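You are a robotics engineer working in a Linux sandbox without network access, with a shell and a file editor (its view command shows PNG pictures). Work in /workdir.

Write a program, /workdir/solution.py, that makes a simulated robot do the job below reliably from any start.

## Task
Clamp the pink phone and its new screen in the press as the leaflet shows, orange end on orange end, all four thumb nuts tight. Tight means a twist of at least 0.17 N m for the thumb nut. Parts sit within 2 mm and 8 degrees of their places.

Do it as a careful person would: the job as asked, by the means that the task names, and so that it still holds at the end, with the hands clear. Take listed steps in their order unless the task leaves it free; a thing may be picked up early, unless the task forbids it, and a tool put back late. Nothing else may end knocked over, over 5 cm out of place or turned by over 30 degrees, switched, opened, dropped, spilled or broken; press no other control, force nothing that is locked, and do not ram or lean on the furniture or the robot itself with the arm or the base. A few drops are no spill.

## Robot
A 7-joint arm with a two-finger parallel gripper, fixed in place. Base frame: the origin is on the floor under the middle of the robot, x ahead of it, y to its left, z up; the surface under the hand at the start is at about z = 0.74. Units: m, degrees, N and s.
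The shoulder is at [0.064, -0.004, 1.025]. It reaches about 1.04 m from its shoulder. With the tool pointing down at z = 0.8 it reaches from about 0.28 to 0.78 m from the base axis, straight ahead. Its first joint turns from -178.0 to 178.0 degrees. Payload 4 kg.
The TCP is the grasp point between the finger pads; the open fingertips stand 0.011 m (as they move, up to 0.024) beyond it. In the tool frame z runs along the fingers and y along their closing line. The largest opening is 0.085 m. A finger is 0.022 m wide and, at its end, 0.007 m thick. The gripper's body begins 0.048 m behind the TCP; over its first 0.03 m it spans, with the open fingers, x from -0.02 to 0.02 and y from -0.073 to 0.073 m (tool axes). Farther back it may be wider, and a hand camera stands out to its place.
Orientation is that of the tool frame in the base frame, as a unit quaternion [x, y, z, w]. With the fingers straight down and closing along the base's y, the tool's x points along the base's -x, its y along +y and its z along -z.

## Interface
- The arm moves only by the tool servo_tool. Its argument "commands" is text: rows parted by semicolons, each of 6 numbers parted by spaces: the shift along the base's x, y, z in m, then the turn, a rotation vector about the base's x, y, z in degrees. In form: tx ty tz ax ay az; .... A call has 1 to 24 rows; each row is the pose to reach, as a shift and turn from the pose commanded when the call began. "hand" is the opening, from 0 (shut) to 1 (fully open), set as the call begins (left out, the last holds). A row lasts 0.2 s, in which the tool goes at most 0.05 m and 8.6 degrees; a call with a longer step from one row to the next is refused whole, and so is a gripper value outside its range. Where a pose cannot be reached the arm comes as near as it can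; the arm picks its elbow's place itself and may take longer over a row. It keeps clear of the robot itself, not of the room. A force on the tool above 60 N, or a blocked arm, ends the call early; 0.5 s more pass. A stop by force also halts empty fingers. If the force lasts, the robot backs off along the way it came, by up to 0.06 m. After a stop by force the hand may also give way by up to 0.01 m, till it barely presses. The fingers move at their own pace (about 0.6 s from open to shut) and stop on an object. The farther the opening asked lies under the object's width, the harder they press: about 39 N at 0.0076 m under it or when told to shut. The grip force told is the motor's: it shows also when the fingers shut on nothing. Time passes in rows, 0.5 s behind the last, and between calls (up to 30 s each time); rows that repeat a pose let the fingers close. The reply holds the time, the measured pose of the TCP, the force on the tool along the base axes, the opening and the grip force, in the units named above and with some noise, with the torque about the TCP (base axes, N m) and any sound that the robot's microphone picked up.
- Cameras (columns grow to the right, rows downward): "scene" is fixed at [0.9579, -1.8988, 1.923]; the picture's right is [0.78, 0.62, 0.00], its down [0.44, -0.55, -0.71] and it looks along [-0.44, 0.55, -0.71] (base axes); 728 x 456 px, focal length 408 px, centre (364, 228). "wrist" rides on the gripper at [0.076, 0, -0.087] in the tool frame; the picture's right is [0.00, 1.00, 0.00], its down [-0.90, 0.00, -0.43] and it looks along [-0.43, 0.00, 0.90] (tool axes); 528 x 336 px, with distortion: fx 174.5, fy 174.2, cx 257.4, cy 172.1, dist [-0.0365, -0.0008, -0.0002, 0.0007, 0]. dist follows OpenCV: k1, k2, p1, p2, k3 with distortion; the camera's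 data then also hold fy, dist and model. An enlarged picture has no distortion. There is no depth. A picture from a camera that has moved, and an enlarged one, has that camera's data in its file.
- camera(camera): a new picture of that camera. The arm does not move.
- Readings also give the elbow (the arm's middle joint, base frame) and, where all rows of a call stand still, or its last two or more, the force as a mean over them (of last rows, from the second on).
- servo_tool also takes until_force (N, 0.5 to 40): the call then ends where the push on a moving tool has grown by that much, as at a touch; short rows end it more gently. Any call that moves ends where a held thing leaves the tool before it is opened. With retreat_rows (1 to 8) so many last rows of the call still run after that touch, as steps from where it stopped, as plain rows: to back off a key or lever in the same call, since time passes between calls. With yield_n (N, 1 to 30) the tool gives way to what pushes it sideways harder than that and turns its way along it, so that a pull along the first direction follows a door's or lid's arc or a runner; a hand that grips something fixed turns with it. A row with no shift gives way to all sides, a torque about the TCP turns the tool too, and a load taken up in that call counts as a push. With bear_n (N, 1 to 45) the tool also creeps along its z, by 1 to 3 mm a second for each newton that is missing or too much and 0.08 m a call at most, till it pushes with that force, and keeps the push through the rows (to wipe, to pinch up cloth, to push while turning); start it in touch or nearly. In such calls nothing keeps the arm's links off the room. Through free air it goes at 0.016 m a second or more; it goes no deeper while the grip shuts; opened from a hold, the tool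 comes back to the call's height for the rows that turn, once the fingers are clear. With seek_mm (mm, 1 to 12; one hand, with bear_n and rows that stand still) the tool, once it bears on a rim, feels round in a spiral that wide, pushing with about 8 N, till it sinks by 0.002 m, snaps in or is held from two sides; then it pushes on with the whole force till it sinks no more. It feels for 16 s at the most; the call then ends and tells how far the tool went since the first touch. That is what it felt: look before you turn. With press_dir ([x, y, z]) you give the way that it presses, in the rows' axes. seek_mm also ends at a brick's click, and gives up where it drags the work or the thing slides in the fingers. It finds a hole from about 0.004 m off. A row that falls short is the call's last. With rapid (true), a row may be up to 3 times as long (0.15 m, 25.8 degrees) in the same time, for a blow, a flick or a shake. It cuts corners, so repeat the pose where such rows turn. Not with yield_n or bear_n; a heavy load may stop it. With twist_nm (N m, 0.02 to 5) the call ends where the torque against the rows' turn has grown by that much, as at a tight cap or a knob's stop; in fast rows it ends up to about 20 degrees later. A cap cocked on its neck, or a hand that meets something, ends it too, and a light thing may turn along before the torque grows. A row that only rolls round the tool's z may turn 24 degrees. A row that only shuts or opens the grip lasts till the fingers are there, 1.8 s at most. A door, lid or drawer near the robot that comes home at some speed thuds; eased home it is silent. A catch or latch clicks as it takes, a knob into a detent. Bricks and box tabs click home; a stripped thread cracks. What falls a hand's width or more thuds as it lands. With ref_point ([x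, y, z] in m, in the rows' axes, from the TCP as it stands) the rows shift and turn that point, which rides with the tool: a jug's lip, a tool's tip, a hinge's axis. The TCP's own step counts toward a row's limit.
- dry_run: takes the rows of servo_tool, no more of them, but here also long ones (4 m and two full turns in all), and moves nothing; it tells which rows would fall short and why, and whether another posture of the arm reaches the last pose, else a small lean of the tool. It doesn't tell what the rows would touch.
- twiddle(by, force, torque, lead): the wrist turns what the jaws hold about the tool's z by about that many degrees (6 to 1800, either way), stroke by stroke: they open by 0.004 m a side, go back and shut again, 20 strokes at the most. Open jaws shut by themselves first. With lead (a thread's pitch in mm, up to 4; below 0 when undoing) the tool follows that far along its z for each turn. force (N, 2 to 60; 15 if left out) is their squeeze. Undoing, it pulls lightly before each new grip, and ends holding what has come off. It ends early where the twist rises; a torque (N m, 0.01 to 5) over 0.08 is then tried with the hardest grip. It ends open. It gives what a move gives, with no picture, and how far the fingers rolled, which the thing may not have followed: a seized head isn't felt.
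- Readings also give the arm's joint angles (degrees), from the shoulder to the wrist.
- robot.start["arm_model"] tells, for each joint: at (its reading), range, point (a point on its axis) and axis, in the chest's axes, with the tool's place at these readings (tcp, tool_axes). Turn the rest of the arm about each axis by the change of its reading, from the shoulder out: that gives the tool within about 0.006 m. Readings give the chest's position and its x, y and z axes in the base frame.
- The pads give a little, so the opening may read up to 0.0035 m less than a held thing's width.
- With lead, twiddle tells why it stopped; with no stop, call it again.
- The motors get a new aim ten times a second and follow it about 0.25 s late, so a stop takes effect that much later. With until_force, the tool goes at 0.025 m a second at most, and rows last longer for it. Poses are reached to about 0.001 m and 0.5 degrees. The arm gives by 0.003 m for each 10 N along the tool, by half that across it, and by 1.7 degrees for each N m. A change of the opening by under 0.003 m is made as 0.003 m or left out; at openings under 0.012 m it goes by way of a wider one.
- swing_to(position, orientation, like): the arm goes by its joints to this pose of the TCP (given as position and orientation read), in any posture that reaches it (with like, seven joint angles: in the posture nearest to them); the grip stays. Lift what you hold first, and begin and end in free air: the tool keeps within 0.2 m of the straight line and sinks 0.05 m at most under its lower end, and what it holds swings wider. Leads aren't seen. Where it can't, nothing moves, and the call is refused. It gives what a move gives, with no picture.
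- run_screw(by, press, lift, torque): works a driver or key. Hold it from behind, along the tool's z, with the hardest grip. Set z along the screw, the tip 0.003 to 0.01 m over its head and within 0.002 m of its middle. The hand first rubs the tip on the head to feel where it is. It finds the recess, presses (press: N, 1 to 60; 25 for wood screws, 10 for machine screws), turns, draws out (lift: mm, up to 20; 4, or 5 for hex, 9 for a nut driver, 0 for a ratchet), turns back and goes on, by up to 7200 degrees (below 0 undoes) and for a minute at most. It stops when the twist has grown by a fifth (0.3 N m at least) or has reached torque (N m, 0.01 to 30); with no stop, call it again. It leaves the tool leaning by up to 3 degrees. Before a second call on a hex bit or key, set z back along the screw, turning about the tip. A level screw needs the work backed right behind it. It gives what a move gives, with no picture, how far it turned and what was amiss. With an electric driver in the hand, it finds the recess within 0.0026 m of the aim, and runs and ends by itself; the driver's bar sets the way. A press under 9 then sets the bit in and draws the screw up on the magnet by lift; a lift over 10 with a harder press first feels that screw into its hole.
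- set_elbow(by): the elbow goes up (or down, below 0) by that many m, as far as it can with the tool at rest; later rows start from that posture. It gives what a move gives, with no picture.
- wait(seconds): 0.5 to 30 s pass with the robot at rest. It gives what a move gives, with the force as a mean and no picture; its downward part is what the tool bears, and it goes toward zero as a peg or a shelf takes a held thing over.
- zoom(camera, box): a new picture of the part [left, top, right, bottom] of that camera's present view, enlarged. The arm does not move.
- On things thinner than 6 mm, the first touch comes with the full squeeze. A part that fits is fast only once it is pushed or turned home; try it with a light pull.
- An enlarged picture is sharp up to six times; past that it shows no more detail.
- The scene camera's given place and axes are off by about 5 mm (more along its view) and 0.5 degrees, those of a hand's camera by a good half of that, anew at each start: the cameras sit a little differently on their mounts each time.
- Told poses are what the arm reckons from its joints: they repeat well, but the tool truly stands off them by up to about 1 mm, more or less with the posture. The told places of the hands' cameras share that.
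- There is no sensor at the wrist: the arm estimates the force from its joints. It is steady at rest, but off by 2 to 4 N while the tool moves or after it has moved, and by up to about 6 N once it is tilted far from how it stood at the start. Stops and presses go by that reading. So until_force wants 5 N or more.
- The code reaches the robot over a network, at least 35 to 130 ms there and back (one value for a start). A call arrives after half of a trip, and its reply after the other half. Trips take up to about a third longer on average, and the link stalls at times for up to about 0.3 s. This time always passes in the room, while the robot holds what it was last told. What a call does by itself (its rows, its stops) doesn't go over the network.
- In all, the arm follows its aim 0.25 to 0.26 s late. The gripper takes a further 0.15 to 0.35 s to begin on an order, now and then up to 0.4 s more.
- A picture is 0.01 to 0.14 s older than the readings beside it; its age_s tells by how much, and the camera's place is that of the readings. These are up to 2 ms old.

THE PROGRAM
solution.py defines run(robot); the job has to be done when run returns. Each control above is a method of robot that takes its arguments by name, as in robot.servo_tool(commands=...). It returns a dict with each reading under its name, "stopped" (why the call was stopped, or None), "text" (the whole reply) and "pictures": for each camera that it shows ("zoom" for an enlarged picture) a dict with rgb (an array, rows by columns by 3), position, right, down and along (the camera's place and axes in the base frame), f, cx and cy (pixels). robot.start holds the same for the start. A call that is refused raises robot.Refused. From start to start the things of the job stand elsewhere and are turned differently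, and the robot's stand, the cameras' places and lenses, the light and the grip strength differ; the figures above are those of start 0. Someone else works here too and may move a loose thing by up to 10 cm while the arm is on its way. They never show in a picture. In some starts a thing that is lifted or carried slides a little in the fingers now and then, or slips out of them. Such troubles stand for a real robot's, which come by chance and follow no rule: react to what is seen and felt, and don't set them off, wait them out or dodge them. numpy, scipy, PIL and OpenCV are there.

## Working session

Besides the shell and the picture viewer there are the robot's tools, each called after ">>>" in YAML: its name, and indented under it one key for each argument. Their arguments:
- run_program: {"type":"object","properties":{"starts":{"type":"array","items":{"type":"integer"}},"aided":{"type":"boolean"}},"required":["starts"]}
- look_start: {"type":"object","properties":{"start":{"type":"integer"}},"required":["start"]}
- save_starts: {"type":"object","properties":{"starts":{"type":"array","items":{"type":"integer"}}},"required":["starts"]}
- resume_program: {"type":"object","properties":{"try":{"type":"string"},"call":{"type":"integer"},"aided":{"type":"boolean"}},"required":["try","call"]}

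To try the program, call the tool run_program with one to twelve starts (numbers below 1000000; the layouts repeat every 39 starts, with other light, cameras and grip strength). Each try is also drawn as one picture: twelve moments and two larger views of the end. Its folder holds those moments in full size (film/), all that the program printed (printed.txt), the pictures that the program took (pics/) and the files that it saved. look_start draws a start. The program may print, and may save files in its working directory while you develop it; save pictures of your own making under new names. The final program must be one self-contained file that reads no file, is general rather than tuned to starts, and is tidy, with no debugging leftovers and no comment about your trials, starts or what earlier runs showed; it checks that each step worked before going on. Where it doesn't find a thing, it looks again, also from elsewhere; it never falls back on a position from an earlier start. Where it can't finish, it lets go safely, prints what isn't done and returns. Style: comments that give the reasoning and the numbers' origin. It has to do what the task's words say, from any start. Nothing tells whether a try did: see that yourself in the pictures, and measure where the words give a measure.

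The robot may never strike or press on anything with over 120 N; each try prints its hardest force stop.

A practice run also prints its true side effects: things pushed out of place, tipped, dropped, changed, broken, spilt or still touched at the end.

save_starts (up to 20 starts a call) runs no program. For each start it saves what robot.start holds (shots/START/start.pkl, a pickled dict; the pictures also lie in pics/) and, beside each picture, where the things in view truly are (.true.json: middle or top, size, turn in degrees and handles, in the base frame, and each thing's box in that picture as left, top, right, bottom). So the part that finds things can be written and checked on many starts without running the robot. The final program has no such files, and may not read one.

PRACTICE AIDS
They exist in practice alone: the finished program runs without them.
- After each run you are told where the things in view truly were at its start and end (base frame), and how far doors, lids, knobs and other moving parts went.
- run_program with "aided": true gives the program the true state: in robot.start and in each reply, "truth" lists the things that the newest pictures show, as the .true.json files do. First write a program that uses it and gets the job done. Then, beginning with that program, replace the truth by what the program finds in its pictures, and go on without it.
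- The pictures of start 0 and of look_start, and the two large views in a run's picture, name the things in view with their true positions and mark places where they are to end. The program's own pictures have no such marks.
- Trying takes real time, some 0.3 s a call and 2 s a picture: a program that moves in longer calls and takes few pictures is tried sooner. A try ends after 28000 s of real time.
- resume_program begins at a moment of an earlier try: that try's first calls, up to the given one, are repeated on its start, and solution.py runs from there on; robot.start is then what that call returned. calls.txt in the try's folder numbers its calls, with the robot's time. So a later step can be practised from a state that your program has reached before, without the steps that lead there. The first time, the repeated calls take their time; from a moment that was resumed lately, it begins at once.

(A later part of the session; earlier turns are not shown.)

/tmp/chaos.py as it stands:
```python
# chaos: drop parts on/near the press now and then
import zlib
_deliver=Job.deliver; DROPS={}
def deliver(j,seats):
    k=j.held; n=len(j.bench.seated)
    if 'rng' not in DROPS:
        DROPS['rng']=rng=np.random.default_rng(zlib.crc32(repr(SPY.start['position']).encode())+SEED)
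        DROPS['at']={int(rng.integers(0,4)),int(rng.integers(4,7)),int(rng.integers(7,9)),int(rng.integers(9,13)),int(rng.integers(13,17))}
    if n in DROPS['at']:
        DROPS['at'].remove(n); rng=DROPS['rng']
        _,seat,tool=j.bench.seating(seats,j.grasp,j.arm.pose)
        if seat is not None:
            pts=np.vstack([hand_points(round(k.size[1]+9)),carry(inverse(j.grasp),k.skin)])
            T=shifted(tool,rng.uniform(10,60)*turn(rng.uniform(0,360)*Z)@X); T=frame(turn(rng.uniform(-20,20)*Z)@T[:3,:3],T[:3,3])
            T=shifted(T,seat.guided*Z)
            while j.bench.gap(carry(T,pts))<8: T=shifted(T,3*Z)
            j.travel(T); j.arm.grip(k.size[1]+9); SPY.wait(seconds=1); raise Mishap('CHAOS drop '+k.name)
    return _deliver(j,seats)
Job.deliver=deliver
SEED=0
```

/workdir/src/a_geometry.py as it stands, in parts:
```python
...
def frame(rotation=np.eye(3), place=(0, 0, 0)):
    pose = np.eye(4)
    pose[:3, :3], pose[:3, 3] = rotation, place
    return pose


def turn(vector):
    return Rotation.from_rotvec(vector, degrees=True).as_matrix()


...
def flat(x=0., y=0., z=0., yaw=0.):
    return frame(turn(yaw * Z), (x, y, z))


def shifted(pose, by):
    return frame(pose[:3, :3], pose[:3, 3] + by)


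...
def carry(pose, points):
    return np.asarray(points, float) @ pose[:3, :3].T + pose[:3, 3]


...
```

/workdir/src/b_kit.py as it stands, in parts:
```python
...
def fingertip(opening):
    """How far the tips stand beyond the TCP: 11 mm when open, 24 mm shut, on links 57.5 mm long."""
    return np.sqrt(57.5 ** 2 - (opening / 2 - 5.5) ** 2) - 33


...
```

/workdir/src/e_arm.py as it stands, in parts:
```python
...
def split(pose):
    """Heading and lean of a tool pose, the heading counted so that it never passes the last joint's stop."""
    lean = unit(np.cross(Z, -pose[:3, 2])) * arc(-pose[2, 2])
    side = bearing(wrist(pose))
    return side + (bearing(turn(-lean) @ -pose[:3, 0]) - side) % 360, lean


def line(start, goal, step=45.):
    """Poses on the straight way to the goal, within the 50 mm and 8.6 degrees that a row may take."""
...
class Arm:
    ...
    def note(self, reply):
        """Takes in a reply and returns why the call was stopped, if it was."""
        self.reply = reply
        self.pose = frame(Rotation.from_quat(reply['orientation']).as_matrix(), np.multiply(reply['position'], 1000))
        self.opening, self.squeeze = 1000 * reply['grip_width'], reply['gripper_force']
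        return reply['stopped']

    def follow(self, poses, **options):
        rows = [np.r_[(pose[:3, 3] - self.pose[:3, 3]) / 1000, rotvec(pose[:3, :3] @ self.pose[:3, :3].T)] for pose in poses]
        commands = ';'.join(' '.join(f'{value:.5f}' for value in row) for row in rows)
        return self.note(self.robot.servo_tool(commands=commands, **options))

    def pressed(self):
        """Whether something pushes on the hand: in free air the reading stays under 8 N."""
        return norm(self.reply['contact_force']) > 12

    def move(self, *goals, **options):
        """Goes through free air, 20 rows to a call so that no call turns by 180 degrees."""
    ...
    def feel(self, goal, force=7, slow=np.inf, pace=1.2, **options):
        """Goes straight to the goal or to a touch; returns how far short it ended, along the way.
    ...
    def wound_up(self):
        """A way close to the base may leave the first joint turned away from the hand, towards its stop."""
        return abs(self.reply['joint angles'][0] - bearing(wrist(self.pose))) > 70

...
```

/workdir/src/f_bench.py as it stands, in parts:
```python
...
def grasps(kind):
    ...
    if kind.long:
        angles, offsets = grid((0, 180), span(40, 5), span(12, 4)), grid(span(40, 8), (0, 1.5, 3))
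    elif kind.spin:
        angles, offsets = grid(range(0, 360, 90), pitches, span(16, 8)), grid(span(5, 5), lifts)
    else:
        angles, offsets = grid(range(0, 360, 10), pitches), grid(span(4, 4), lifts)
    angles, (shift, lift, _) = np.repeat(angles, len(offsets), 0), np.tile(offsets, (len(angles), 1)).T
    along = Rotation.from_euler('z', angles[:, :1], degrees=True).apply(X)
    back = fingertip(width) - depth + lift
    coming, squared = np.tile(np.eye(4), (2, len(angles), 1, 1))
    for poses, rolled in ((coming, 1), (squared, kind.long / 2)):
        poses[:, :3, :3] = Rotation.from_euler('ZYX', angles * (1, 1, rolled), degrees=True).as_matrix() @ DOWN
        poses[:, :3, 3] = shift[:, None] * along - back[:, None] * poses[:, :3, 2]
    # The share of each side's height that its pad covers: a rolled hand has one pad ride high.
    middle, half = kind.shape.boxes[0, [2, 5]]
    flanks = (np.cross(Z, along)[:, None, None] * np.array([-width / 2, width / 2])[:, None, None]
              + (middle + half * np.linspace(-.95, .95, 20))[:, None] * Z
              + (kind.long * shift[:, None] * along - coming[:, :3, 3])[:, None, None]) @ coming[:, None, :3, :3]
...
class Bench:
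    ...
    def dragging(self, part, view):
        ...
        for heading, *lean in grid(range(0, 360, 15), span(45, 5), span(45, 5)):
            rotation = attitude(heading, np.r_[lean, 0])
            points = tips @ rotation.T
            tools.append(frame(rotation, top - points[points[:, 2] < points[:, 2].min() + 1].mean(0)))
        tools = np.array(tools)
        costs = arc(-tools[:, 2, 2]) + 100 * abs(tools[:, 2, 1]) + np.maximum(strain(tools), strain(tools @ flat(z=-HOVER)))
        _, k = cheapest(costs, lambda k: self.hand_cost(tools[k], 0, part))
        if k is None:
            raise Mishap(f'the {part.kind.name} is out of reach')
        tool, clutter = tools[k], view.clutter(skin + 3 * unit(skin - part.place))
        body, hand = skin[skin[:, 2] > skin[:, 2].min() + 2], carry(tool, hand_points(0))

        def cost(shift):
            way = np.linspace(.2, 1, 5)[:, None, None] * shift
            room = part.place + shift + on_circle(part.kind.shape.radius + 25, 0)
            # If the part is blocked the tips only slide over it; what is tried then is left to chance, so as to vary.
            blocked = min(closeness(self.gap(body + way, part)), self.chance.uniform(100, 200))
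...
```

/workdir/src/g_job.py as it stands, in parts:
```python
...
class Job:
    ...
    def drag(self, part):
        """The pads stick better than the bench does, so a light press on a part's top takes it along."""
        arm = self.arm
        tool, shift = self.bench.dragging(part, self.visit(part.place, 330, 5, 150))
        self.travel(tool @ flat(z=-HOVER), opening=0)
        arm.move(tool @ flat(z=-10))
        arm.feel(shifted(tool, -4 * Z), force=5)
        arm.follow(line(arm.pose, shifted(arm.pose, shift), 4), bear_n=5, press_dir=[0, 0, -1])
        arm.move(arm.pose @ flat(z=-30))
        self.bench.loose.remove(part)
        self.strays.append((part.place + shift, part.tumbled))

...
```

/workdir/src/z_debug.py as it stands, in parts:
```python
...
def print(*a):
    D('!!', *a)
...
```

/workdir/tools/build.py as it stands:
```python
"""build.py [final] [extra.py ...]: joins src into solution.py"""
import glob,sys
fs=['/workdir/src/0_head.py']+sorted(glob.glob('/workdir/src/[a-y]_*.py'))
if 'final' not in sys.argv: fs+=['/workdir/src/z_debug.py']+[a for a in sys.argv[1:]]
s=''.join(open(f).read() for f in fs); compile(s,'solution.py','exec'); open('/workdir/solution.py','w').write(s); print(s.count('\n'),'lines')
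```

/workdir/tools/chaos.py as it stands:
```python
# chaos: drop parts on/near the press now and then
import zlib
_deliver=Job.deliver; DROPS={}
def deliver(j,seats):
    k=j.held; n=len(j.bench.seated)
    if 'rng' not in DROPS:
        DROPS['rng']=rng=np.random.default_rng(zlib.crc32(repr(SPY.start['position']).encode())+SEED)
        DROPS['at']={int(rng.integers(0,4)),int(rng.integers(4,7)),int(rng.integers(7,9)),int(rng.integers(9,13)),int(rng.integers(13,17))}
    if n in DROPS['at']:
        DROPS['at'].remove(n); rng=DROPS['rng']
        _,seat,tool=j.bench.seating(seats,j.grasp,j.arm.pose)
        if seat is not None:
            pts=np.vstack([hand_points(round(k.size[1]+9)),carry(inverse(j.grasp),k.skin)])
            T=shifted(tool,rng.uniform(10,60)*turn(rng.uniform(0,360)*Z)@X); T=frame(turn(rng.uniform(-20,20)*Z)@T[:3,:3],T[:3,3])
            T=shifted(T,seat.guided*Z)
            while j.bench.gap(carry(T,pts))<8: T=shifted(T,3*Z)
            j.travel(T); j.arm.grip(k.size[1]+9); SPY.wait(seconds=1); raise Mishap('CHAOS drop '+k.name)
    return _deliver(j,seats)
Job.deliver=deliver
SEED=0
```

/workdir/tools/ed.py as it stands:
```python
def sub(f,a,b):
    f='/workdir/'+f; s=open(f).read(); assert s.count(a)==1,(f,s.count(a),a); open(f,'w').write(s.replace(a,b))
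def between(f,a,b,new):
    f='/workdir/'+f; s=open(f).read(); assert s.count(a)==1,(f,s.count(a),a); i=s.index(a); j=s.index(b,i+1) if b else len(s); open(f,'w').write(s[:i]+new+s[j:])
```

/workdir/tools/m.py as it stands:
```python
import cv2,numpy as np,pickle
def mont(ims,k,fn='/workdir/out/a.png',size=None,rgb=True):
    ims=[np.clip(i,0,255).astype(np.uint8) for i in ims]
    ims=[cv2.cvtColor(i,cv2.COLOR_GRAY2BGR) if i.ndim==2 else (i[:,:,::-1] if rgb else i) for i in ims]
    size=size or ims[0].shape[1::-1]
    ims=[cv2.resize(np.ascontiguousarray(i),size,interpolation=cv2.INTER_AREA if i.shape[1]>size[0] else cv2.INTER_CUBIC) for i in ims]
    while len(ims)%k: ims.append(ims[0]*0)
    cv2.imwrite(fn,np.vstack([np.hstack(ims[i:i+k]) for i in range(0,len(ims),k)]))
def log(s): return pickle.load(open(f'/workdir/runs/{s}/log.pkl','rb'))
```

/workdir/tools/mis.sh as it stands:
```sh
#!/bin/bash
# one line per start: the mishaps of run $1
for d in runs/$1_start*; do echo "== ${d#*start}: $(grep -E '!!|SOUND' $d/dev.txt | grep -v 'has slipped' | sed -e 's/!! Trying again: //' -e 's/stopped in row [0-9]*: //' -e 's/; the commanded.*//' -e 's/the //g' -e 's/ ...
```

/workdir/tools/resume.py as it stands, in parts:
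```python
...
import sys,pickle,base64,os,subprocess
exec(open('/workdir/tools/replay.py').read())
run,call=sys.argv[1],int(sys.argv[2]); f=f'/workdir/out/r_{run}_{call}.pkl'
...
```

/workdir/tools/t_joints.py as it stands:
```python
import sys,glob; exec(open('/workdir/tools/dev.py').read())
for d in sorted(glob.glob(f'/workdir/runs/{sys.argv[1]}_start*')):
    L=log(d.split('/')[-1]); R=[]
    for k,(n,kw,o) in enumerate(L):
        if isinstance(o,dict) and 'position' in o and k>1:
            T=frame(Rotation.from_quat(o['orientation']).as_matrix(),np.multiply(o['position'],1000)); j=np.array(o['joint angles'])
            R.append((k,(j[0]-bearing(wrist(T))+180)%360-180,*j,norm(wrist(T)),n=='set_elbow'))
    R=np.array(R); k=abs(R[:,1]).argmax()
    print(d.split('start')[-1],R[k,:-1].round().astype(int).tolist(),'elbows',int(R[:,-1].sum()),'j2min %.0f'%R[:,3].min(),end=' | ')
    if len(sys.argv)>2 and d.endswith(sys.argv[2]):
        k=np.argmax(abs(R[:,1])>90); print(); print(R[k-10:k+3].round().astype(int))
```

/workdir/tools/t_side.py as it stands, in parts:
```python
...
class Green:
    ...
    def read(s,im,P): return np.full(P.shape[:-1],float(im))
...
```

```bash
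cd /workdir && cut -c1-150 runs/022_start11/dev.txt | grep -v stock | tail -32; python3 tools/t_joints.py 022
```

```text
[47]  locate clamp bar 1 0.94 raw z 0.00 tilt 90.72 err [-0.7  0.4 -1.8] tilt 91/93
[55] !! Trying again: the clamp bar could not be gripped where it lay.
[61]  locate clamp bar 1 0.88 raw z 0.00 tilt 90.51 err [-0.6  0.4  4.8] tilt 91/93
[69] !! Trying again: the clamp bar could not be gripped where it lay.
[75]  locate clamp bar 1 0.93 raw z 0.00 tilt 90.53 err [-1.4 -0.1  4.3] tilt 91/93
[83] !! Trying again: the clamp bar could not be gripped where it lay.
[89]  locate clamp bar 1 0.92 raw z 0.00 tilt 91.30 err [  2.5   4.2 -12.6] tilt 91/93
[96] !! Trying again: something is in the way.
[99]  locate clamp bar 1 0.94 raw z 0.00 tilt 87.24 err [ 0.7  1.4 -8.2] tilt 87/93
[108] !! Trying again: the clamp bar could not be gripped where it lay.
[114]  locate clamp bar 1 0.98 raw z 0.00 tilt 92.20 err [0.8 0.7 0.8] tilt 92/90
[122] !! Trying again: the clamp bar could not be gripped where it lay.
[128]  locate clamp bar 1 0.97 raw z 0.00 tilt 91.96 err [1.4 1.7 3.9] tilt 92/90
[136] !! Trying again: the clamp bar could not be gripped where it lay.
[142]  locate clamp bar 1 0.96 raw z 0.00 tilt 89.11 err [0.4 1.1 0.6] tilt 89/90
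[151] !! Trying again: the clamp bar could not be gripped where it lay.
[157]  locate clamp bar 1 0.97 raw z 0.00 tilt 88.92 err [-2.3 -2.1 -2. ] tilt 89/90
[166] !! Trying again: the clamp bar could not be gripped where it lay.
[172]  locate clamp bar 1 0.97 raw z 0.00 tilt 89.52 err [0.7 1.7 0.9] tilt 90/92
[180] !! Trying again: the clamp bar could not be gripped where it lay.
[186]  locate clamp bar 1 0.96 raw z 0.00 tilt 88.92 err [0.5 1.8 0.3] tilt 89/92
[194] !! Trying again: the clamp bar could not be gripped where it lay.
[200]  locate clamp bar 1 0.95 raw z 0.00 tilt 8.92 err [0.6 0.9 0.8] tilt 9/171
[202]  locate clamp bar 2 0.86 raw z 0.00 tilt 8.68 err [0.8 0.8 1.1] tilt 9/171
[205]  took clamp bar lean 9 pitch 0 [ 0.13  0.   21.72] 17.90 18.70 [ 49  62  25  59 -22  72   8]
[207]  hand kept [0.06 0.75 0.13] [ 0.   0.  -0.3] 0.86 123 | slid [-0.18  0.77  0.67] [ 0.2 -0.4 -0.2] 0.87 128 err [ 0.8 -0.2 -1.3] tilt 0/179
[208]  press [ 0.22 -0.5  -0.06] -0.04 0.83
[210]  set_in True [0.1  0.02 0.44] [ 0.25 -0.16  0.18] F [-0.1, -0.1, 3.4]
[213]  SITS clamp bar True 0.90 [-0.11 -0.53  0.64] err [1.2 1.3 0.4] tilt 0/180
11 [85, 36, 74, -4, 35, 124, 3, 54, -3, 363] elbows 0 j2min -14 | 
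```

```bash
cd /workdir && python3 - <<'E'
exec(open('tools/ed.py').read())
sub('src/g_job.py',"""        arm.move(tool @ flat(z=-10))
        arm.feel(shifted(tool, -4 * Z), force=5)
""","""        arm.feel(tool @ flat(z=10), force=5, slow=28)
""")
E
awk -F'[][]' '$2>=253 && $2<=282' runs/021_start7/dev.txt | cut -c1-170; echo;  awk -F'[][]' '$2>=345 && $2<=380' runs/021_start4/dev.txt | cut -c1-190; python3 - <<'E'
import sys; sys.path.insert(0,'tools')
from m import *
ims=[]
for s,ks in (('021_start7',(260,264,274,277)),('021_start4',(355,358,360,368))):
    L=log(s)
    for k in ks:
        while L[k][0]!='zoom': k-=1
        ims.append(L[k][2]['pictures']['zoom']['rgb'])
mont(ims,4,size=(360,230))
E
```

```text
[253] !! Trying again: CHAOS drop buffer.
[253] !! The buffer has slipped out.
[257] stock [(uffer,95,278,172),(uffer,95,-26,96),(uffer,95,172,-188),(uffer,85,94,-25)] mats 370 leaf [[-242, 154, 178, 161], [477, 160, 601, 160]]
[260]  locate buffer 1 0.93 raw z 0.00 tilt 91.03 err [-1.2 -0.7  3.6] tilt 89/90
[262]  locate buffer 2 0.83 raw z 0.00 tilt 88.88 err [-0.9 -0.3  1.1] tilt 89/90
[264]  locate buffer 2 0.86 raw z 0.00 tilt 91.11 err [-1.  -0.4  1. ] tilt 89/90
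[269]   stopped servo_tool stopped in row 1: the held thing left the tool; the commanded pose is now the measured one
[271] !! Trying again: the fingers missed the buffer.
[275]  locate buffer 1 0.93 raw z 0.00 tilt 87.51 err [-0.1 -0.7  1.1] tilt 88/90
[277]  locate buffer 2 0.86 raw z 0.00 tilt 90.71 err [-0.5 -0.4  1. ] tilt 89/90
[281] !! Trying again: the fingers missed the buffer.

[345]  set_in True [0.21 0.29 5.88] [ 0.36 -0.05 -0.07] F [0.2, -0.5, 0.4]
[346]   twiddle 900.00 6 [423.1 541.5 827.4] [0.4, -0.2, -0.5]
[348]   twiddle 900.00 6 [423.4 542.2 826.6] [-0.6, -2.2, 1.7]
[350]   stopped twiddle the twist at the wrist rose to the torque asked for
[350]   twiddle 244.00 5 [423.3 541.6 828.1] [-0.1, -1.5, 1.0]
[352]  SITS thumb nut True 0.85 [ 0.5  -0.51  0.65] err [-0.   0.8  0.3] tilt 0/0
[355]  locate thumb nut 1 0.90 raw z 1.56 tilt 5.76 err [0.5 0.3 0.3] tilt 0/0
[357]  locate thumb nut 2 0.81 raw z 0.26 tilt 1.87 err [0.5 0.3 0.3] tilt 0/0
[360]  took thumb nut lean 5 pitch 5 [-0.41 -0.   19.68] 24.10 18.60 [54 73 -9 31  9 71  4]
[364] !! Trying again: the thumb nut has to be taken anew.
[367]  locate thumb nut 1 0.91 raw z 1.74 tilt 3.93 err [-0.1  1.1  0.3] tilt 0/0
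[369]  locate thumb nut 2 0.88 raw z 1.09 tilt 1.02 err [-0.1  0.7  0.3] tilt 0/0
[372]  took thumb nut lean 1 pitch 0 [-0.08 -0.   19.14] 23.70 19.20 [ 41  52 -11  81  12  48  12]
[374]  hand kept [ 0.67 -0.62 -0.15] [ 0.  -0.7  0.1] 0.87 40 | slid [ 0.75 -0.62 -0.26] [ 0.1 -0.7  0.1] 0.87 41 err [ 1.2  0.3 -0.2] tilt 1/1
[375]  press [0.04 0.24 0.03] -0.06 0.76
[377]  set_in True [-0.3   0.12  6.03] [-0.21 -0.23  0.22] F [0.3, -0.3, 2.3]
[378]   twiddle 900.00 6 [305.5 526.1 825.8] [-1.2, -2.1, 2.2]
[380]   twiddle 900.00 6 [305.6 525.6 828. ] [-0.8, 0.2, 0.4]
```

View /workdir/out/a.png

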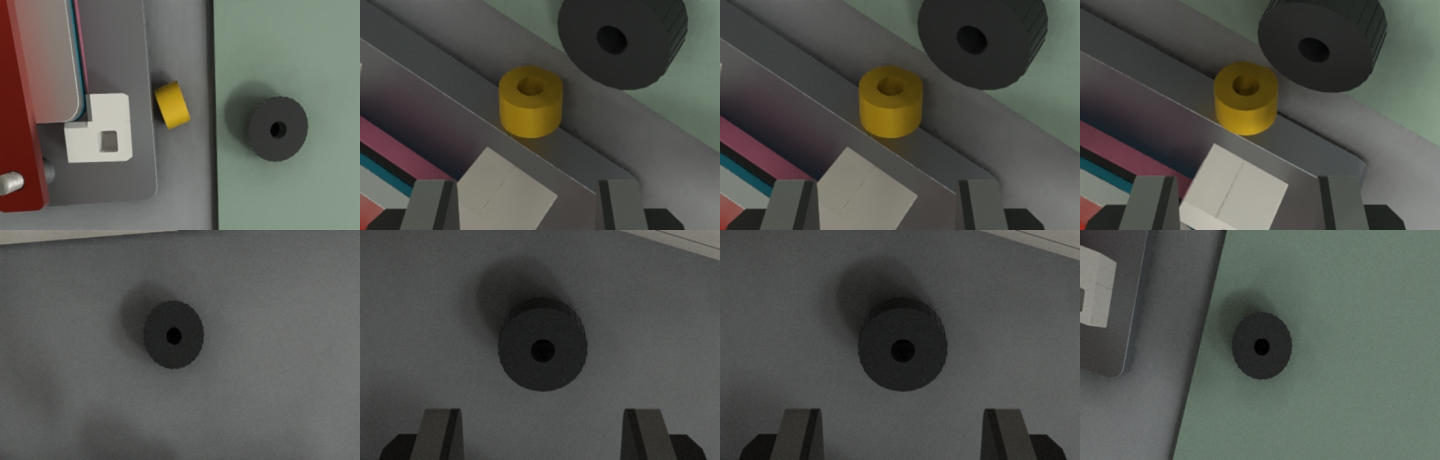

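```bash
cd /workdir && python3 - <<'E'
exec(open('tools/ed.py').read())
sub('src/f_bench.py',"""    back = fingertip(width) - depth + lift
""","""    # A small part that lies on its side is as high as it is wide, and the tips go deeper by that.
    deeper = (not kind.long) * (width - kind.size[2]) / 2 * np.sin(np.radians(angles[:, 1])) ** 2
    back = fingertip(width) - depth - deeper + lift
""")
sub('tools/chaos.py',"""            T=shifted(tool,rng.uniform(10,60)*turn(rng.uniform(0,360)*Z)@X); T=frame(turn(rng.uniform(-20,20)*Z)@T[:3,:3],T[:3,3])
            T=shifted(T,seat.guided*Z)
""","""            way=line(j.arm.pose,tool,4); T=way[int(rng.uniform(.15,.97)*len(way))]
            T=shifted(T,Z*max(0,j.bench.table+rng.uniform(36,60)-carry(T,pts)[:,2].min()))
""")
E
python3 tools/t_side.py | cut -c14-; python3 tools/build.py tools/chaos.py
```

```text
', 117) corner block [ -32. -172.   -2.] r420 tilt92>lean22,p70(0.1s) tilt90>lean50,p40(0.1s) tilt0>lean0,p0(0.0s) seat
', 129) corner block [ 164. -134.    4.] r501 tilt91>lean31,p60(0.1s) tilt90>lean50,p40(0.0s) tilt0>lean0,p0(0.0s) seat
', 376) thumb nut [ 46. 158.  -2.] r751 tilt90>lean10,p100(0.2s) tilt90>lean50,p40(0.0s) tilt0>lean0,p0(0.0s) seat
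', 387) thumb nut [141.  -5.   3.] r602 tilt90>lean11,p80(0.0s) tilt90>lean50,p40(0.0s) tilt0>lean0,p0(0.0s) seat
', 305) buffer [-116.  -32.   -6.] r517 tilt89>lean19,p70(0.2s) tilt90>lean50,p40(0.1s) tilt0>lean0,p0(0.0s) seat
', 317) buffer [142. -26.  -1.] r547 tilt89>lean19,p70(0.1s) tilt90>lean50,p40(0.1s) tilt0>lean0,p0(0.0s) seat
', 82) corner block [107.  55.  -2.] r604 tilt90>lean13,p100(0.9s) tilt90>lean50,p40(0.1s) tilt0>lean0,p0(0.0s) seat
', 94) corner block [180. -63.   3.] r506 tilt90>lean20,p70(0.1s) tilt90>lean50,p40(0.1s) tilt0>lean0,p0(0.0s) seat
, 392) buffer [182.   1.  -1.] r556 tilt90>lean50,p40(0.1s) tilt0>lean0,p0(0.0s) seat
1803 lines
```

>>> run_program:
  starts: [19,20,21,23,24,25,26,27]
  aided: true

```text
start 19: the program ran to its end; ended at 1083 s after 699 calls; force stops 0; side effects: none; picture: runs/023_start19/film.png
truly, at the start (base frame, m): corner block middle [0.443, 0.301, 0.749], turned 83.0 degrees; corner block middle [0.693, 0.271, 0.749], turned 91.0 degrees; corner block middle [0.368, -0.033, 0.749], turned -71.0 degrees; corner block middle [0.522, 0.066, 0.754], turned 82.0 degrees; open pink phone middle [0.461, 0.505, 0.755], turned -91.0 degrees; new glass screen middle [0.556, 0.503, 0.753], turned -91.0 degrees; pressure plate middle [0.651, 0.501, 0.757], turned -91.0 degrees; clamp bar middle [0.63, 0.052, 0.756], turned -90.0 degrees; clamp bar middle [0.685, 0.052, 0.756], turned -90.0 degrees; spring buffer middle [0.462, 0.038, 0.75], turned 59.0 degrees; thumb nut middle [0.447, 0.365, 0.747], turned 2.0 degrees; thumb nut middle [0.442, 0.229, 0.747], turned -73.0 degrees; thumb nut middle [0.464, -0.051, 0.752], turned 117.0 degrees; thumb nut middle [0.517, -0.061, 0.749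], turned 100.0 degrees; board cleaner bottle middle [0.2, 0.763, 1.034], turned 0.0 degrees
truly, at the end (base frame, m): corner block middle [0.617, 0.205, 0.764], turned -91.0 degrees; corner block middle [0.553, 0.335, 0.764], turned 90.0 degrees; corner block middle [0.617, 0.335, 0.764], turned 1.0 degrees; open pink phone middle [0.586, 0.27, 0.762], turned -90.0 degrees; new glass screen middle [0.584, 0.27, 0.767], turned -90.0 degrees; pressure plate middle [0.585, 0.27, 0.774], turned -90.0 degrees; clamp bar middle [0.585, 0.306, 0.783], turned -180.0 degrees; clamp bar middle [0.586, 0.234, 0.783], turned 180.0 degrees; spring buffer middle [0.632, 0.305, 0.792], turned -142.0 degrees; spring buffer middle [0.598, 0.283, 0.784], turned -123.0 degrees; spring buffer middle [0.633, 0.233, 0.792], turned -177.0 degrees; thumb nut middle [0.464, -0.051, 0.752], turned 117.0 degrees; thumb nut middle [0.517, -0.061, 0.749], turned 101.0 degrees; upper shell middle [0.653, -0.188, 0.755], turned -90.0 degrees; press leaflet middle [0.842, 0.276, 0.873], turned -89.0 degrees; clamp parts board middle [0.565, 0.052, 0.746], turned -90.0 degrees
cpu 241 mishaps 23 ['[698] !! Not done: buffer, thumb nut, thumb nut, thumb nut, ']

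start 20: the program ran to its end; ended at 1221 s after 753 calls; force stops 0; side effects: none; picture: runs/023_start20/film.png
truly, at the start (base frame, m): corner block middle [0.611, 0.187, 0.754], turned 150.0 degrees; corner block middle [0.332, 0.367, 0.749], turned -143.0 degrees; corner block middle [0.73, 0.29, 0.753], turned -15.0 degrees; corner block middle [0.422, 0.339, 0.749], turned -142.0 degrees; open pink phone middle [0.203, 0.527, 0.755], turned -49.0 degrees; new glass screen middle [0.275, 0.59, 0.753], turned -49.0 degrees; pressure plate middle [0.347, 0.652, 0.757], turned -49.0 degrees; clamp bar middle [0.621, 0.341, 0.756], turned -45.0 degrees; clamp bar middle [0.66, 0.38, 0.756], turned -45.0 degrees; spring buffer middle [0.496, 0.557, 0.745], turned -152.0 degrees; spring buffer middle [0.283, 0.392, 0.745], turned 107.0 degrees; spring buffer middle [0.392, 0.36, 0.745], turned -43.0 degrees; spring buffer middle [0.493, 0.272, 0.75], turned -6.0 degrees; thumb nut middle [0.678, 0.251, 0.752], turned -22.0 degrees; screen parts board middle [0.275, 0.59, 0.746], turned -49.0 degrees; screen press base middle [0.435, 0.463, 0.772], turned -45.0 degrees
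truly, at the end (base frame, m): corner block middle [0.366, 0.486, 0.764], turned 133.0 degrees; corner block middle [0.503, 0.44, 0.764], turned -46.0 degrees; corner block middle [0.411, 0.532, 0.764], turned 45.0 degrees; open pink phone middle [0.435, 0.464, 0.762], turned -44.0 degrees; pressure plate middle [0.435, 0.463, 0.774], turned -45.0 degrees; clamp bar middle [0.461, 0.438, 0.783], turned -135.0 degrees; clamp bar middle [0.409, 0.489, 0.783], turned 45.0 degrees; spring buffer middle [0.443, 0.522, 0.792], turned -154.0 degrees; spring buffer middle [0.429, 0.483, 0.784], turned -36.0 degrees; spring buffer middle [0.376, 0.455, 0.792], turned 0.0 degrees; thumb nut middle [0.559, 0.212, 0.752], turned 70.0 degrees; thumb nut middle [0.796, 0.445, 0.747], turned -1.0 degrees; thumb nut middle [0.678, 0.251, 0.752], turned -22.0 degrees; clamp parts board middle [0.575, 0.295, 0.746], turned -45.0 degrees; press leaflet middle [0.618, 0.651, 0.873], turned -44.0 degrees; upper shell middle [0.807, 0.188, 0.755], turned -45.0 degrees
cpu 271 mishaps 27 ['[752] !! Not done: buffer, thumb nut, thumb nut, thumb nut, ']

start 21: the program ran to its end; ended at 263 s after 147 calls; force stops 0; side effects: none; picture: runs/023_start21/film.png
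truly, at the start (base frame, m): corner block middle [0.401, 0.256, 0.749], turned -45.0 degrees; corner block middle [0.41, 0.2, 0.749], turned -175.0 degrees; corner block middle [0.428, 0.11, 0.749], turned -120.0 degrees; corner block middle [0.728, 0.183, 0.754], turned -36.0 degrees; open pink phone middle [0.237, 0.429, 0.755], turned -40.0 degrees; new glass screen middle [0.298, 0.502, 0.753], turned -40.0 degrees; pressure plate middle [0.358, 0.575, 0.757], turned -40.0 degrees; clamp bar middle [0.656, 0.235, 0.756], turned -45.0 degrees; clamp bar middle [0.695, 0.274, 0.756], turned -45.0 degrees; spring buffer middle [0.595, 0.231, 0.75], turned -148.0 degrees; spring buffer middle [0.316, 0.276, 0.745], turned 96.0 degrees; spring buffer middle [0.583, 0.174, 0.75], turned 83.0 degrees; spring buffer middle [0.481, 0.084, 0.745], turned 161.0 degrees; thumb nut middle [0.633, 0.165, 0.752], turned 60.0 degrees; thumb nut middle [0.355, 0.231, 0.747], turned 59.0 degrees; thumb nut middle [0.571, 0.082, 0.752], turned 122.0 degrees
truly, at the end (base frame, m): corner block middle [0.401, 0.256, 0.749], turned -45.0 degrees; corner block middle [0.401, 0.381, 0.764], turned 135.0 degrees; corner block middle [0.535, 0.215, 0.754], turned 30.0 degrees; corner block middle [0.728, 0.183, 0.754], turned -36.0 degrees; open pink phone middle [0.237, 0.429, 0.755], turned -40.0 degrees; new glass screen middle [0.298, 0.502, 0.753], turned -40.0 degrees; pressure plate middle [0.358, 0.575, 0.757], turned -40.0 degrees; clamp bar middle [0.656, 0.235, 0.756], turned -45.0 degrees; clamp bar middle [0.695, 0.274, 0.756], turned -45.0 degrees; spring buffer middle [0.595, 0.231, 0.75], turned -148.0 degrees; spring buffer middle [0.583, 0.174, 0.75], turned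 83.0 degrees; spring buffer middle [0.481, 0.084, 0.745], turned 161.0 degrees; thumb nut middle [0.633, 0.165, 0.752], turned 60.0 degrees; thumb nut middle [0.571, 0.082, 0.752], turned 122.0 degrees; thumb nut middle [0.711, 0.132, 0.75], turned -133.0 degrees; clamp parts board middle [0.61, 0.189, 0.746], turned -45.0 degrees
cpu 41 mishaps 14 ['[141] !! Not done: corner block, corner block, corner block,']

start 23: the program ran to its end; ended at 1510 s after 498 calls; force stops 0; side effects: sp nut3 is still touched; picture: runs/023_start23/film.png
truly, at the start (base frame, m): corner block middle [0.433, 0.198, 0.749], turned 37.0 degrees; corner block middle [0.659, 0.13, 0.754], turned 109.0 degrees; corner block middle [0.488, 0.169, 0.754], turned 145.0 degrees; open pink phone middle [0.251, 0.463, 0.755], turned -43.0 degrees; new glass screen middle [0.317, 0.532, 0.753], turned -43.0 degrees; pressure plate middle [0.382, 0.6, 0.757], turned -43.0 degrees; clamp bar middle [0.671, 0.243, 0.756], turned -44.0 degrees; clamp bar middle [0.71, 0.282, 0.756], turned -44.0 degrees; spring buffer middle [0.32, 0.355, 0.745], turned -59.0 degrees; spring buffer middle [0.473, 0.235, 0.745], turned 29.0 degrees; spring buffer middle [0.438, 0.3, 0.745], turned -49.0 degrees; thumb nut middle [0.555, 0.492, 0.747], turned -92.0 degrees; thumb nut middle [0.363, 0.394, 0.747], turned 86.0 degrees; thumb nut middle [0.652, 0.371, 0.752], turned -158.0 degrees; thumb nut middle [0.63, 0.083, 0.752], turned -101.0 degrees; small battery middle [0.707, 0.021, 0.756], turned -45.0 degrees
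truly, at the end (base frame, m): corner block middle [0.574, 0.369, 0.764], turned -45.0 degrees; corner block middle [0.482, 0.461, 0.764], turned 45.0 degrees; corner block middle [0.437, 0.416, 0.764], turned 136.0 degrees; corner block middle [0.529, 0.324, 0.764], turned -135.0 degrees; open pink phone middle [0.507, 0.393, 0.762], turned -45.0 degrees; new glass screen middle [0.505, 0.393, 0.767], turned -45.0 degrees; pressure plate middle [0.506, 0.393, 0.774], turned -45.0 degrees; clamp bar middle [0.532, 0.367, 0.783], turned 45.0 degrees; clamp bar middle [0.481, 0.419, 0.783], turned 45.0 degrees; spring buffer middle [0.565, 0.4, 0.792], turned -66.0 degrees; spring buffer middle [0.513, 0.451, 0.792], turned 17.0 degrees; spring buffer middle [0.497, 0.334, 0.792], turned 40.0 degrees; spring buffer middle [0.448, 0.385, 0.792], turned -45.0 degrees; thumb nut middle [0.564, 0.4, 0.804], turned 21.0 degrees; thumb nut middle [0.447, 0.385, 0.804], turned -162.0 degrees; thumb nut middle [0.652, 0.371, 0.752], turned -158.0 degrees
cpu 101 mishaps 25 ['[489] !! Not done: thumb nut, thumb nut']

start 24: the program ran to its end; ended at 1489 s after 493 calls; force stops 0; side effects: none; picture: runs/023_start24/film.png
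truly, at the start (base frame, m): corner block middle [0.541, 0.289, 0.754], turned -20.0 degrees; corner block middle [0.286, 0.358, 0.749], turned -146.0 degrees; corner block middle [0.643, 0.13, 0.752], turned 133.0 degrees; corner block middle [0.617, 0.184, 0.754], turned 34.0 degrees; open pink phone middle [0.197, 0.445, 0.755], turned -45.0 degrees; new glass screen middle [0.264, 0.512, 0.753], turned -45.0 degrees; pressure plate middle [0.331, 0.579, 0.757], turned -45.0 degrees; clamp bar middle [0.621, 0.27, 0.756], turned -45.0 degrees; clamp bar middle [0.66, 0.309, 0.756], turned -45.0 degrees; spring buffer middle [0.306, 0.326, 0.745], turned 47.0 degrees; spring buffer middle [0.562, 0.13, 0.75], turned -28.0 degrees; spring buffer middle [0.261, 0.319, 0.745], turned -2.0 degrees; spring buffer middle [0.699, 0.221, 0.75], turned -140.0 degrees; thumb nut middle [0.381, 0.277, 0.747], turned -149.0 degrees; thumb nut middle [0.502, 0.036, 0.747], turned -154.0 degrees; thumb nut middle [0.432, 0.239, 0.75], turned 78.0 degrees
truly, at the end (base frame, m): corner block middle [0.458, 0.324, 0.764], turned -135.0 degrees; corner block middle [0.503, 0.369, 0.764], turned -45.0 degrees; corner block middle [0.366, 0.416, 0.764], turned 136.0 degrees; open pink phone middle [0.435, 0.393, 0.762], turned -45.0 degrees; new glass screen middle [0.435, 0.392, 0.767], turned -45.0 degrees; pressure plate middle [0.434, 0.393, 0.774], turned -45.0 degrees; clamp bar middle [0.41, 0.418, 0.783], turned 45.0 degrees; clamp bar middle [0.461, 0.367, 0.783], turned 45.0 degrees; spring buffer middle [0.426, 0.334, 0.792], turned -137.0 degrees; thumb nut middle [0.376, 0.385, 0.804], turned -33.0 degrees; thumb nut middle [0.493, 0.4, 0.804], turned -45.0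 degrees; thumb nut middle [0.427, 0.334, 0.804], turned 176.0 degrees; thumb nut middle [0.442, 0.451, 0.804], turned 120.0 degrees; screen press base middle [0.435, 0.393, 0.772], turned -45.0 degrees; clamp parts board middle [0.575, 0.224, 0.746], turned -45.0 degrees; screen parts board middle [0.264, 0.512, 0.746], turned -45.0 degrees
cpu 108 mishaps 16 []

start 25: the program ran to its end; ended at 1524 s after 519 calls; force stops 0; side effects: none; picture: runs/023_start25/film.png
truly, at the start (base frame, m): corner block middle [0.411, 0.348, 0.749], turned -53.0 degrees; corner block middle [0.468, 0.28, 0.749], turned -123.0 degrees; open pink phone middle [0.283, 0.45, 0.755], turned -36.0 degrees; new glass screen middle [0.339, 0.527, 0.753], turned -36.0 degrees; pressure plate middle [0.395, 0.603, 0.757], turned -36.0 degrees; clamp bar middle [0.691, 0.27, 0.756], turned -45.0 degrees; clamp bar middle [0.73, 0.309, 0.756], turned -45.0 degrees; thumb nut middle [0.535, 0.506, 0.747], turned -64.0 degrees; thumb nut middle [0.36, 0.33, 0.747], turned 175.0 degrees; thumb nut middle [0.594, 0.299, 0.752], turned 4.0 degrees; board cleaner bottle middle [-0.115, 0.469, 1.034], turned 45.0 degrees; screen parts board middle [0.339, 0.527, 0.746], turned -36.0 degrees; screen press base middle [0.505, 0.393, 0.772], turned -45.0 degrees
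truly, at the end (base frame, m): corner block middle [0.529, 0.324, 0.764], turned -137.0 degrees; corner block middle [0.482, 0.461, 0.764], turned 46.0 degrees; corner block middle [0.574, 0.369, 0.764], turned -45.0 degrees; open pink phone middle [0.506, 0.393, 0.762], turned -45.0 degrees; new glass screen middle [0.506, 0.392, 0.767], turned -44.0 degrees; pressure plate middle [0.506, 0.393, 0.774], turned -45.0 degrees; clamp bar middle [0.481, 0.418, 0.783], turned 45.0 degrees; clamp bar middle [0.53, 0.367, 0.783], turned 45.0 degrees; spring buffer middle [0.498, 0.334, 0.792], turned -169.0 degrees; thumb nut middle [0.513, 0.451, 0.804], turned 41.0 degrees; thumb nut middle [0.447, 0.385, 0.804], turned 168.0 degrees; thumb nut middle [0.564, 0.4, 0.804], turned -170.0 degrees; thumb nut middle [0.498, 0.334, 0.804], turned 119.0 degrees; screen press base middle [0.506, 0.393, 0.772], turned -45.0 degrees; clamp parts board middle [0.65, 0.204, 0.746], turned -39.0 degrees; screen parts board middle [0.339, 0.527, 0.746], turned -36.0 degrees
cpu 120 mishaps 19 []

start 26: the program ran to its end; ended at 1415 s after 465 calls; force stops 0; side effects: none; picture: runs/023_start26/film.png
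truly, at the start (base frame, m): corner block middle [0.613, 0.224, 0.754], turned 77.0 degrees; corner block middle [0.425, 0.222, 0.749], turned -64.0 degrees; corner block middle [0.673, 0.091, 0.752], turned 42.0 degrees; corner block middle [0.461, 0.18, 0.752], turned 25.0 degrees; open pink phone middle [0.259, 0.458, 0.755], turned -46.0 degrees; new glass screen middle [0.327, 0.525, 0.753], turned -46.0 degrees; pressure plate middle [0.395, 0.591, 0.757], turned -46.0 degrees; clamp bar middle [0.692, 0.27, 0.756], turned -45.0 degrees; clamp bar middle [0.73, 0.309, 0.756], turned -45.0 degrees; spring buffer middle [0.359, 0.306, 0.745], turned -21.0 degrees; spring buffer middle [0.457, 0.256, 0.745], turned 4.0 degrees; spring buffer middle [0.713, 0.124, 0.745], turned 44.0 degrees; spring buffer middle [0.541, 0.176, 0.75], turned -35.0 degrees; thumb nut middle [0.798, 0.245, 0.752], turned 98.0 degrees; thumb nut middle [0.842, 0.314, 0.747], turned -98.0 degrees; thumb nut middle [0.617, 0.168, 0.752], turned -37.0 degrees
truly, at the end (base frame, m): corner block middle [0.574, 0.369, 0.764], turned -47.0 degrees; corner block middle [0.529, 0.324, 0.764], turned -134.0 degrees; corner block middle [0.482, 0.461, 0.764], turned 46.0 degrees; open pink phone middle [0.506, 0.393, 0.762], turned -45.0 degrees; new glass screen middle [0.505, 0.392, 0.767], turned -45.0 degrees; pressure plate middle [0.506, 0.393, 0.774], turned -45.0 degrees; clamp bar middle [0.481, 0.418, 0.783], turned 45.0 degrees; clamp bar middle [0.531, 0.367, 0.783], turned 45.0 degrees; spring buffer middle [0.498, 0.334, 0.792], turned 51.0 degrees; thumb nut middle [0.498, 0.334, 0.804], turned 176.0 degrees; thumb nut middle [0.447, 0.385, 0.804], turned 16.0 degrees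; thumb nut middle [0.564, 0.4, 0.804], turned 84.0 degrees; thumb nut middle [0.513, 0.451, 0.804], turned -57.0 degrees; screen press base middle [0.506, 0.393, 0.772], turned -45.0 degrees; clamp parts board middle [0.646, 0.224, 0.746], turned -45.0 degrees; press leaflet middle [0.686, 0.571, 0.873], turned -44.0 degrees
cpu 91 mishaps 14 []

start 27: the program ran to its end; ended at 819 s after 413 calls; force stops 0; side effects: none; picture: runs/023_start27/film.png
truly, at the start (base frame, m): corner block middle [0.286, 0.264, 0.749], turned 94.0 degrees; corner block middle [0.55, 0.323, 0.754], turned -14.0 degrees; corner block middle [0.511, 0.2, 0.754], turned 13.0 degrees; open pink phone middle [0.173, 0.408, 0.755], turned -47.0 degrees; new glass screen middle [0.242, 0.473, 0.753], turned -47.0 degrees; pressure plate middle [0.311, 0.539, 0.757], turned -47.0 degrees; clamp bar middle [0.585, 0.235, 0.756], turned -45.0 degrees; clamp bar middle [0.624, 0.274, 0.756], turned -45.0 degrees; thumb nut middle [0.338, 0.187, 0.747], turned -20.0 degrees; thumb nut middle [0.459, 0.25, 0.752], turned 130.0 degrees; board cleaner bottle middle [-0.221, 0.433, 1.034], turned 45.0 degrees; screen parts board middle [0.242, 0.473, 0.746], turned -47.0 degrees
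truly, at the end (base frame, m): corner block middle [0.468, 0.334, 0.764], turned -45.0 degrees; open pink phone middle [0.173, 0.408, 0.755], turned -47.0 degrees; new glass screen middle [0.242, 0.473, 0.753], turned -47.0 degrees; pressure plate middle [0.311, 0.539, 0.757], turned -47.0 degrees; clamp bar middle [0.624, 0.274, 0.756], turned -45.0 degrees; spring buffer middle [0.73, 0.219, 0.745], turned 31.0 degrees; upper shell middle [0.771, 0.082, 0.755], turned -45.0 degrees; game pad leaflet middle [1.06, 0.056, 0.873], turned -45.0 degrees; control board middle [0.702, 0.012, 0.755], turned -45.0 degrees; shell parts board middle [0.706, 0.016, 0.746], turned -45.0 degrees; clamp parts board middle [0.539, 0.189, 0.746], turned -45.0 degrees; lower shell middle [0.88, -0.123, 0.75], turned -45.0 degrees; press leaflet middle [0.595, 0.521, 0.873], turned -45.0 degrees
cpu 1050 mishaps 23 ['[412] !! Not done: corner block, phone, screen, pressure pla']
```

```bash
cd /workdir; tools/mis.sh 023 | cut -c1-700
```

```text
== 19: [53] DROP block [102] missed block [105] block gone [168] DROP screen [234] DROP bar [282] DROP buffer [342] buffer gone [348] buffer gone [354] buffer gone [382] buffer gone [409] buffer gone [437] buffer gone [483] no buffer is in sight [526] no buffer is in sight [569] no buffer is in sight [612] no buffer is in sight [655] no buffer is in sight [698] no buffer is in sight [698] !! Not done: buffer, nut, thumb nut, t 
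== 20: [69] DROP block [89] block restaged [108] block restaged [124] block restaged [150] missed block [153] block gone [237] DROP plate [253] plate restaged [280] DROP bar [344] DROP buffer [404] buffer gone [410] buffer gone [416] buffer gone [443] buffer gone [470] buffer gone [497] buffer gone [542] no buffer is in sight [584] no buffer is in sight [626] no buffer is in sight [668] no buffer is in sight [710] no buffer is in sight [752] no buffer is in sight [752] !! Not done: buffer, nut, thumb nut, t 
== 21: [70] DROP block [87] block restaged [104] block restaged [117] arm fell short [120] arm fell short [123] arm fell short [126] arm fell short [129] arm fell short [132] arm fell short [135] arm fell short [138] arm fell short [141] arm fell short [141] !! Not done: block, corner block, corn 
== 23: [70] DROP block [153] DROP screen [202] DROP bar [282] DROP buffer [373] DROP nut [389] nut restaged [392] nut gone [413] nut restaged [428] nut restaged [443] nut restaged [465] nut has not come tight [477] arm fell short [480] arm fell short [483] arm fell short [486] arm fell short [489] arm fell short [489] !! Not done: nut, thumb nut [492] arm fell short [495] arm fell short [498] arm fell short 
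== 24: [53] DROP block [70] missed block [88] block restaged [101] block restaged [193] DROP screen [207] missed screen [250] DROP bar [298] DROP buffer [317] buffer restaged [435] DROP nut [451] nut restaged 
== 25: [55] DROP block [170] DROP plate [201] DROP bar [249] DROP buffer [263] missed buffer [273] held thing left tool [289] missed buffer [300] missed buffer [360] missed buffer [374] buffer dragged [432] DROP nut [451] nut restaged [475] nut gone 
== 26: [70] DROP block [90] block restaged [103] block restaged [163] DROP phone [229] DROP bar [324] DROP buffer [355] DROP nut [392] nut restaged [444] nut restaged 
== 27: [55] DROP block [65] block gone [71] block gone [77] block gone [83] block gone [91] block gone [97] block gone [103] block gone [112] block gone [212] block gone [218] block gone [224] block gone [251] block gone [257] block gone [309] block gone [336] block gone [342] block gone [348] block gone [397] block gone [406] block gone [412] block gone [412] !! Not done: block, phone, screen, pla 
```

```bash
cd /workdir && cat > tools/seg.sh <<'E'
#!/bin/bash
# seg.sh RUN FROM TO [WIDTH]: part of the dev log
awk -F'[][]' -v a=$2 -v b=$3 '$2>=a && $2<=b' /workdir/runs/$1/dev.txt | sed -e 's/ mats .*//' -e 's/!! Trying again: /!! /' -e 's/  */ /g' | cut -c1-${4:-150}
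E
cat > tools/calls.py <<'E'
"""calls.py RUN K...: readings after these calls (a-b for a range)"""
import sys; sys.path.insert(0,'/workdir/tools')
from m import *
L=log(sys.argv[1]); I=lambda v,s=1:np.round(np.multiply(v,s)).astype(int).tolist()
for a in sys.argv[2:]:
  for k in range(int(a.split('-')[0]),int(a.split('-')[-1])+1):
    n,kw,o=L[k]
    if n=='zoom': continue
    if isinstance(o,str): print(k,n,o[:150]); continue
    c=kw.get('commands','').split(';')
    print(k,n[:5],len(c),I([float(x) for x in c[-1].split()],[1000]*3+[1]*3) if c[0] else kw,'->',I(o['position'],1000),'j',I(o['joint angles']),'F',I(o['contact_force']),'w%.1f'%(o['grip_width']*1000),[l[l.find('('):][:110] for l in o['text'].split('\n') if 'out of reach' in l] or '')
E
cat > tools/pics.py <<'E'
"""pics.py RUN K... [RUN K...]: the zoom pictures at or before these calls -> out/a.png"""
import sys; sys.path.insert(0,'/workdir/tools')
from m import *
ims=[]
for a in sys.argv[1:]:
    if '_' in a: L=log(a); continue
    k=int(a)
    while L[k][0]!='zoom': k-=1
    im=cv2.resize(L[k][2]['pictures']['zoom']['rgb'],(400,255),interpolation=cv2.INTER_AREA); cv2.putText(im,str(k),(4,16),0,.5,(255,255,0),1); ims.append(im)
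mont(ims,min(len(ims),3))
E
chmod +x tools/seg.sh; tools/seg.sh 023_start19 282 356; tools/seg.sh 023_start21 100 118; python3 tools/calls.py 023_start21 111-118; tools/seg.sh 023_start27 55 78; python3 tools/pics.py 023_start19 286 342 023_start27 59 62 65 68
```

```text
[282] !! CHAOS drop buffer.
[282] !! The buffer has slipped out.
[286] stock [(uffer,97,-47,-185),(uffer,95,264,204)]
[289] locate buffer 1 0.98 raw z 1.94 tilt 3.54 err [ 0.6 0.3 -0.1] tilt 0/0
[291] locate buffer 2 0.91 raw z 0.38 tilt 0.79 err [ 0.5 0.3 -0.1] tilt 0/0
[294] took buffer lean 0 pitch 0 [-0.36 -0. 21.48] 14.90 17.10 [ 46 43 5 102 -6 35 21]
[296] hand kept [ 0.26 0.43 -0.39] [-0.1 -0.5 -0. ] 0.92 33 | slid [ 0.61 0.45 -0.86] [-0.3 -0.4 0. ] 0.94 37 err [ 1. -0. -0.5] tilt 0/0
[297] press [-0. -0.4 -0.05] -0.03 0.79
[299] set_in True [ 0.26 -0.2 0.54] [-0.07 -0.01 -0.06] F [0.0, -0.4, 5.2]
[302] SITS buffer True 0.97 [ 0.19 -0.08 1.16] err [ 0.7 1. -0.4] tilt 0/0
[305] locate buffer 1 0.98 raw z 1.82 tilt 2.20 err [ 0.8 0.2 -0.1] tilt 0/0
[307] locate buffer 2 0.89 raw z 0.16 tilt 0.55 err [ 0.8 0.3 -0.1] tilt 0/0
[310] took buffer lean 5 pitch 5 [-0.15 -0. 22.05] 15.80 16.90 [ 4 71 14 35 -14 70 6]
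[312] hand kept [ 0.15 -0.42 -0.48] [-0.2 -0.3 -0.1] 0.87 30 | slid [ 0.57 -0.4 -1.05] [-0.7 -0.2 -0. ] 0.88 36 err [ 1. -0.1 -0.3] tilt 0/0
[313] press [-0.3 -0.04 -0.11] -0.10 0.82
[315] set_in True [ 0.97 -0.23 0.61] [ 0.31 0.21 -0.05] F [-0.5, -0.4, 6.5]
[318] SITS buffer True 0.97 [ 0.66 -0.15 0.55] err [-0.3 1. -0.4] tilt 0/0
[339] stock [(uffer,87,2,3),(bnut,95,40,-143),(bnut,94,-96,-138),(bnut,94,323,-121),(bnut,91,331,-68)]
[342] !! the buffer is not where it was.
[345] stock [(uffer,63,-14,14)]
[348] !! the buffer is not where it was.
[351] stock [(uffer,44,-13,13)]
[354] !! the buffer is not where it was.
[104] !! the corner block has to be taken anew.
[108] locate corner block 1 0.88 raw z 1.37 tilt 4.47 err [-0.3 0.8 -0.1] tilt 0/0
[110] locate corner block 2 0.90 raw z 0.37 tilt 0.42 err [-0.5 0.8 -0.1] tilt 0/0
[114] took corner block lean 0 pitch 0 [ 0.33 0. 18.61] 22.70 17.80 [ 40 42 28 109 148 -37 -143]
[117] !! the arm fell short.
111 servo 4 [0, 0, 0, 0, 0, 0] -> [468, 159, 828] j [44, 37, 34, 106, 152, -46, -146] F [0, -1, 0] w32.3 
112 set_e 1 {'by': 0.016105894531086507} -> [468, 159, 828] j [35, 34, 20, 106, 164, -42, -157] F [0, -2, 0] w32.3 
113 servo 14 [0, 0, -55, 0, 0, 0] -> [468, 159, 772] j [40, 42, 28, 109, 148, -37, -143] F [1, -2, 1] w32.3 
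114 servo 1 [0, 0, 0, 0, 0, 0] -> [468, 159, 772] j [40, 42, 28, 109, 148, -37, -143] F [1, -2, 1] w22.7 
115 servo 13 [70, 176, 31, 0, 0, -74] -> [512, 269, 804] j [69, 80, 96, 90, 100, -95, -175] F [2, -1, 0] w22.7 ['(row 8: joint 7 at its end (1 is at the shoulder); short by 0.014 m and 6.0 degrees)']
116 servo 5 [26, 66, -1, 0, 0, -28] -> [512, 269, 804] j [69, 85, 102, 90, 95, -102, -175] F [0, -1, 0] w22.7 ['(row 1: joint 7 at its end (1 is at the shoulder); short by 0.017 m and 7.0 degrees)']
117 servo 5 [26, 65, 0, 0, 0, -27] -> [512, 270, 804] j [69, 85, 102, 90, 95, -102, -175] F [0, -1, 0] w22.7 ['(row 1: joint 7 at its end (1 is at the shoulder); short by 0.018 m and 7.0 degrees)']
118 servo 7 [26, 65, 0, 0, 0, -27] -> [512, 270, 804] j [69, 85, 102, 90, 95, -102, -175] F [0, -1, 0] w22.7 ['(row 2: joint 7 at its end (1 is at the shoulder); short by 0.018 m and 7.0 degrees)']
[55] !! CHAOS drop corner block.
[55] !! The corner block has slipped out.
[59] stock [(block,86,-14,-145),(block,81,332,-61),(block,81,130,83),(block,68,191,-20)]
[62] locate corner block 1 0.64 raw z 0.00 tilt 94.66 err [1.6 0.5 1.9] tilt 95/90
[65] !! the corner block is not where it was.
[68] stock [(block,86,-14,-145),(block,81,332,-61),(block,81,130,83),(block,69,399,-121)]
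[71] !! the corner block is not where it was.
[74] stock [(block,86,-14,-145),(block,81,332,-61),(block,81,130,83),(block,55,392,54)]
[77] !! the corner block is not where it was.
```

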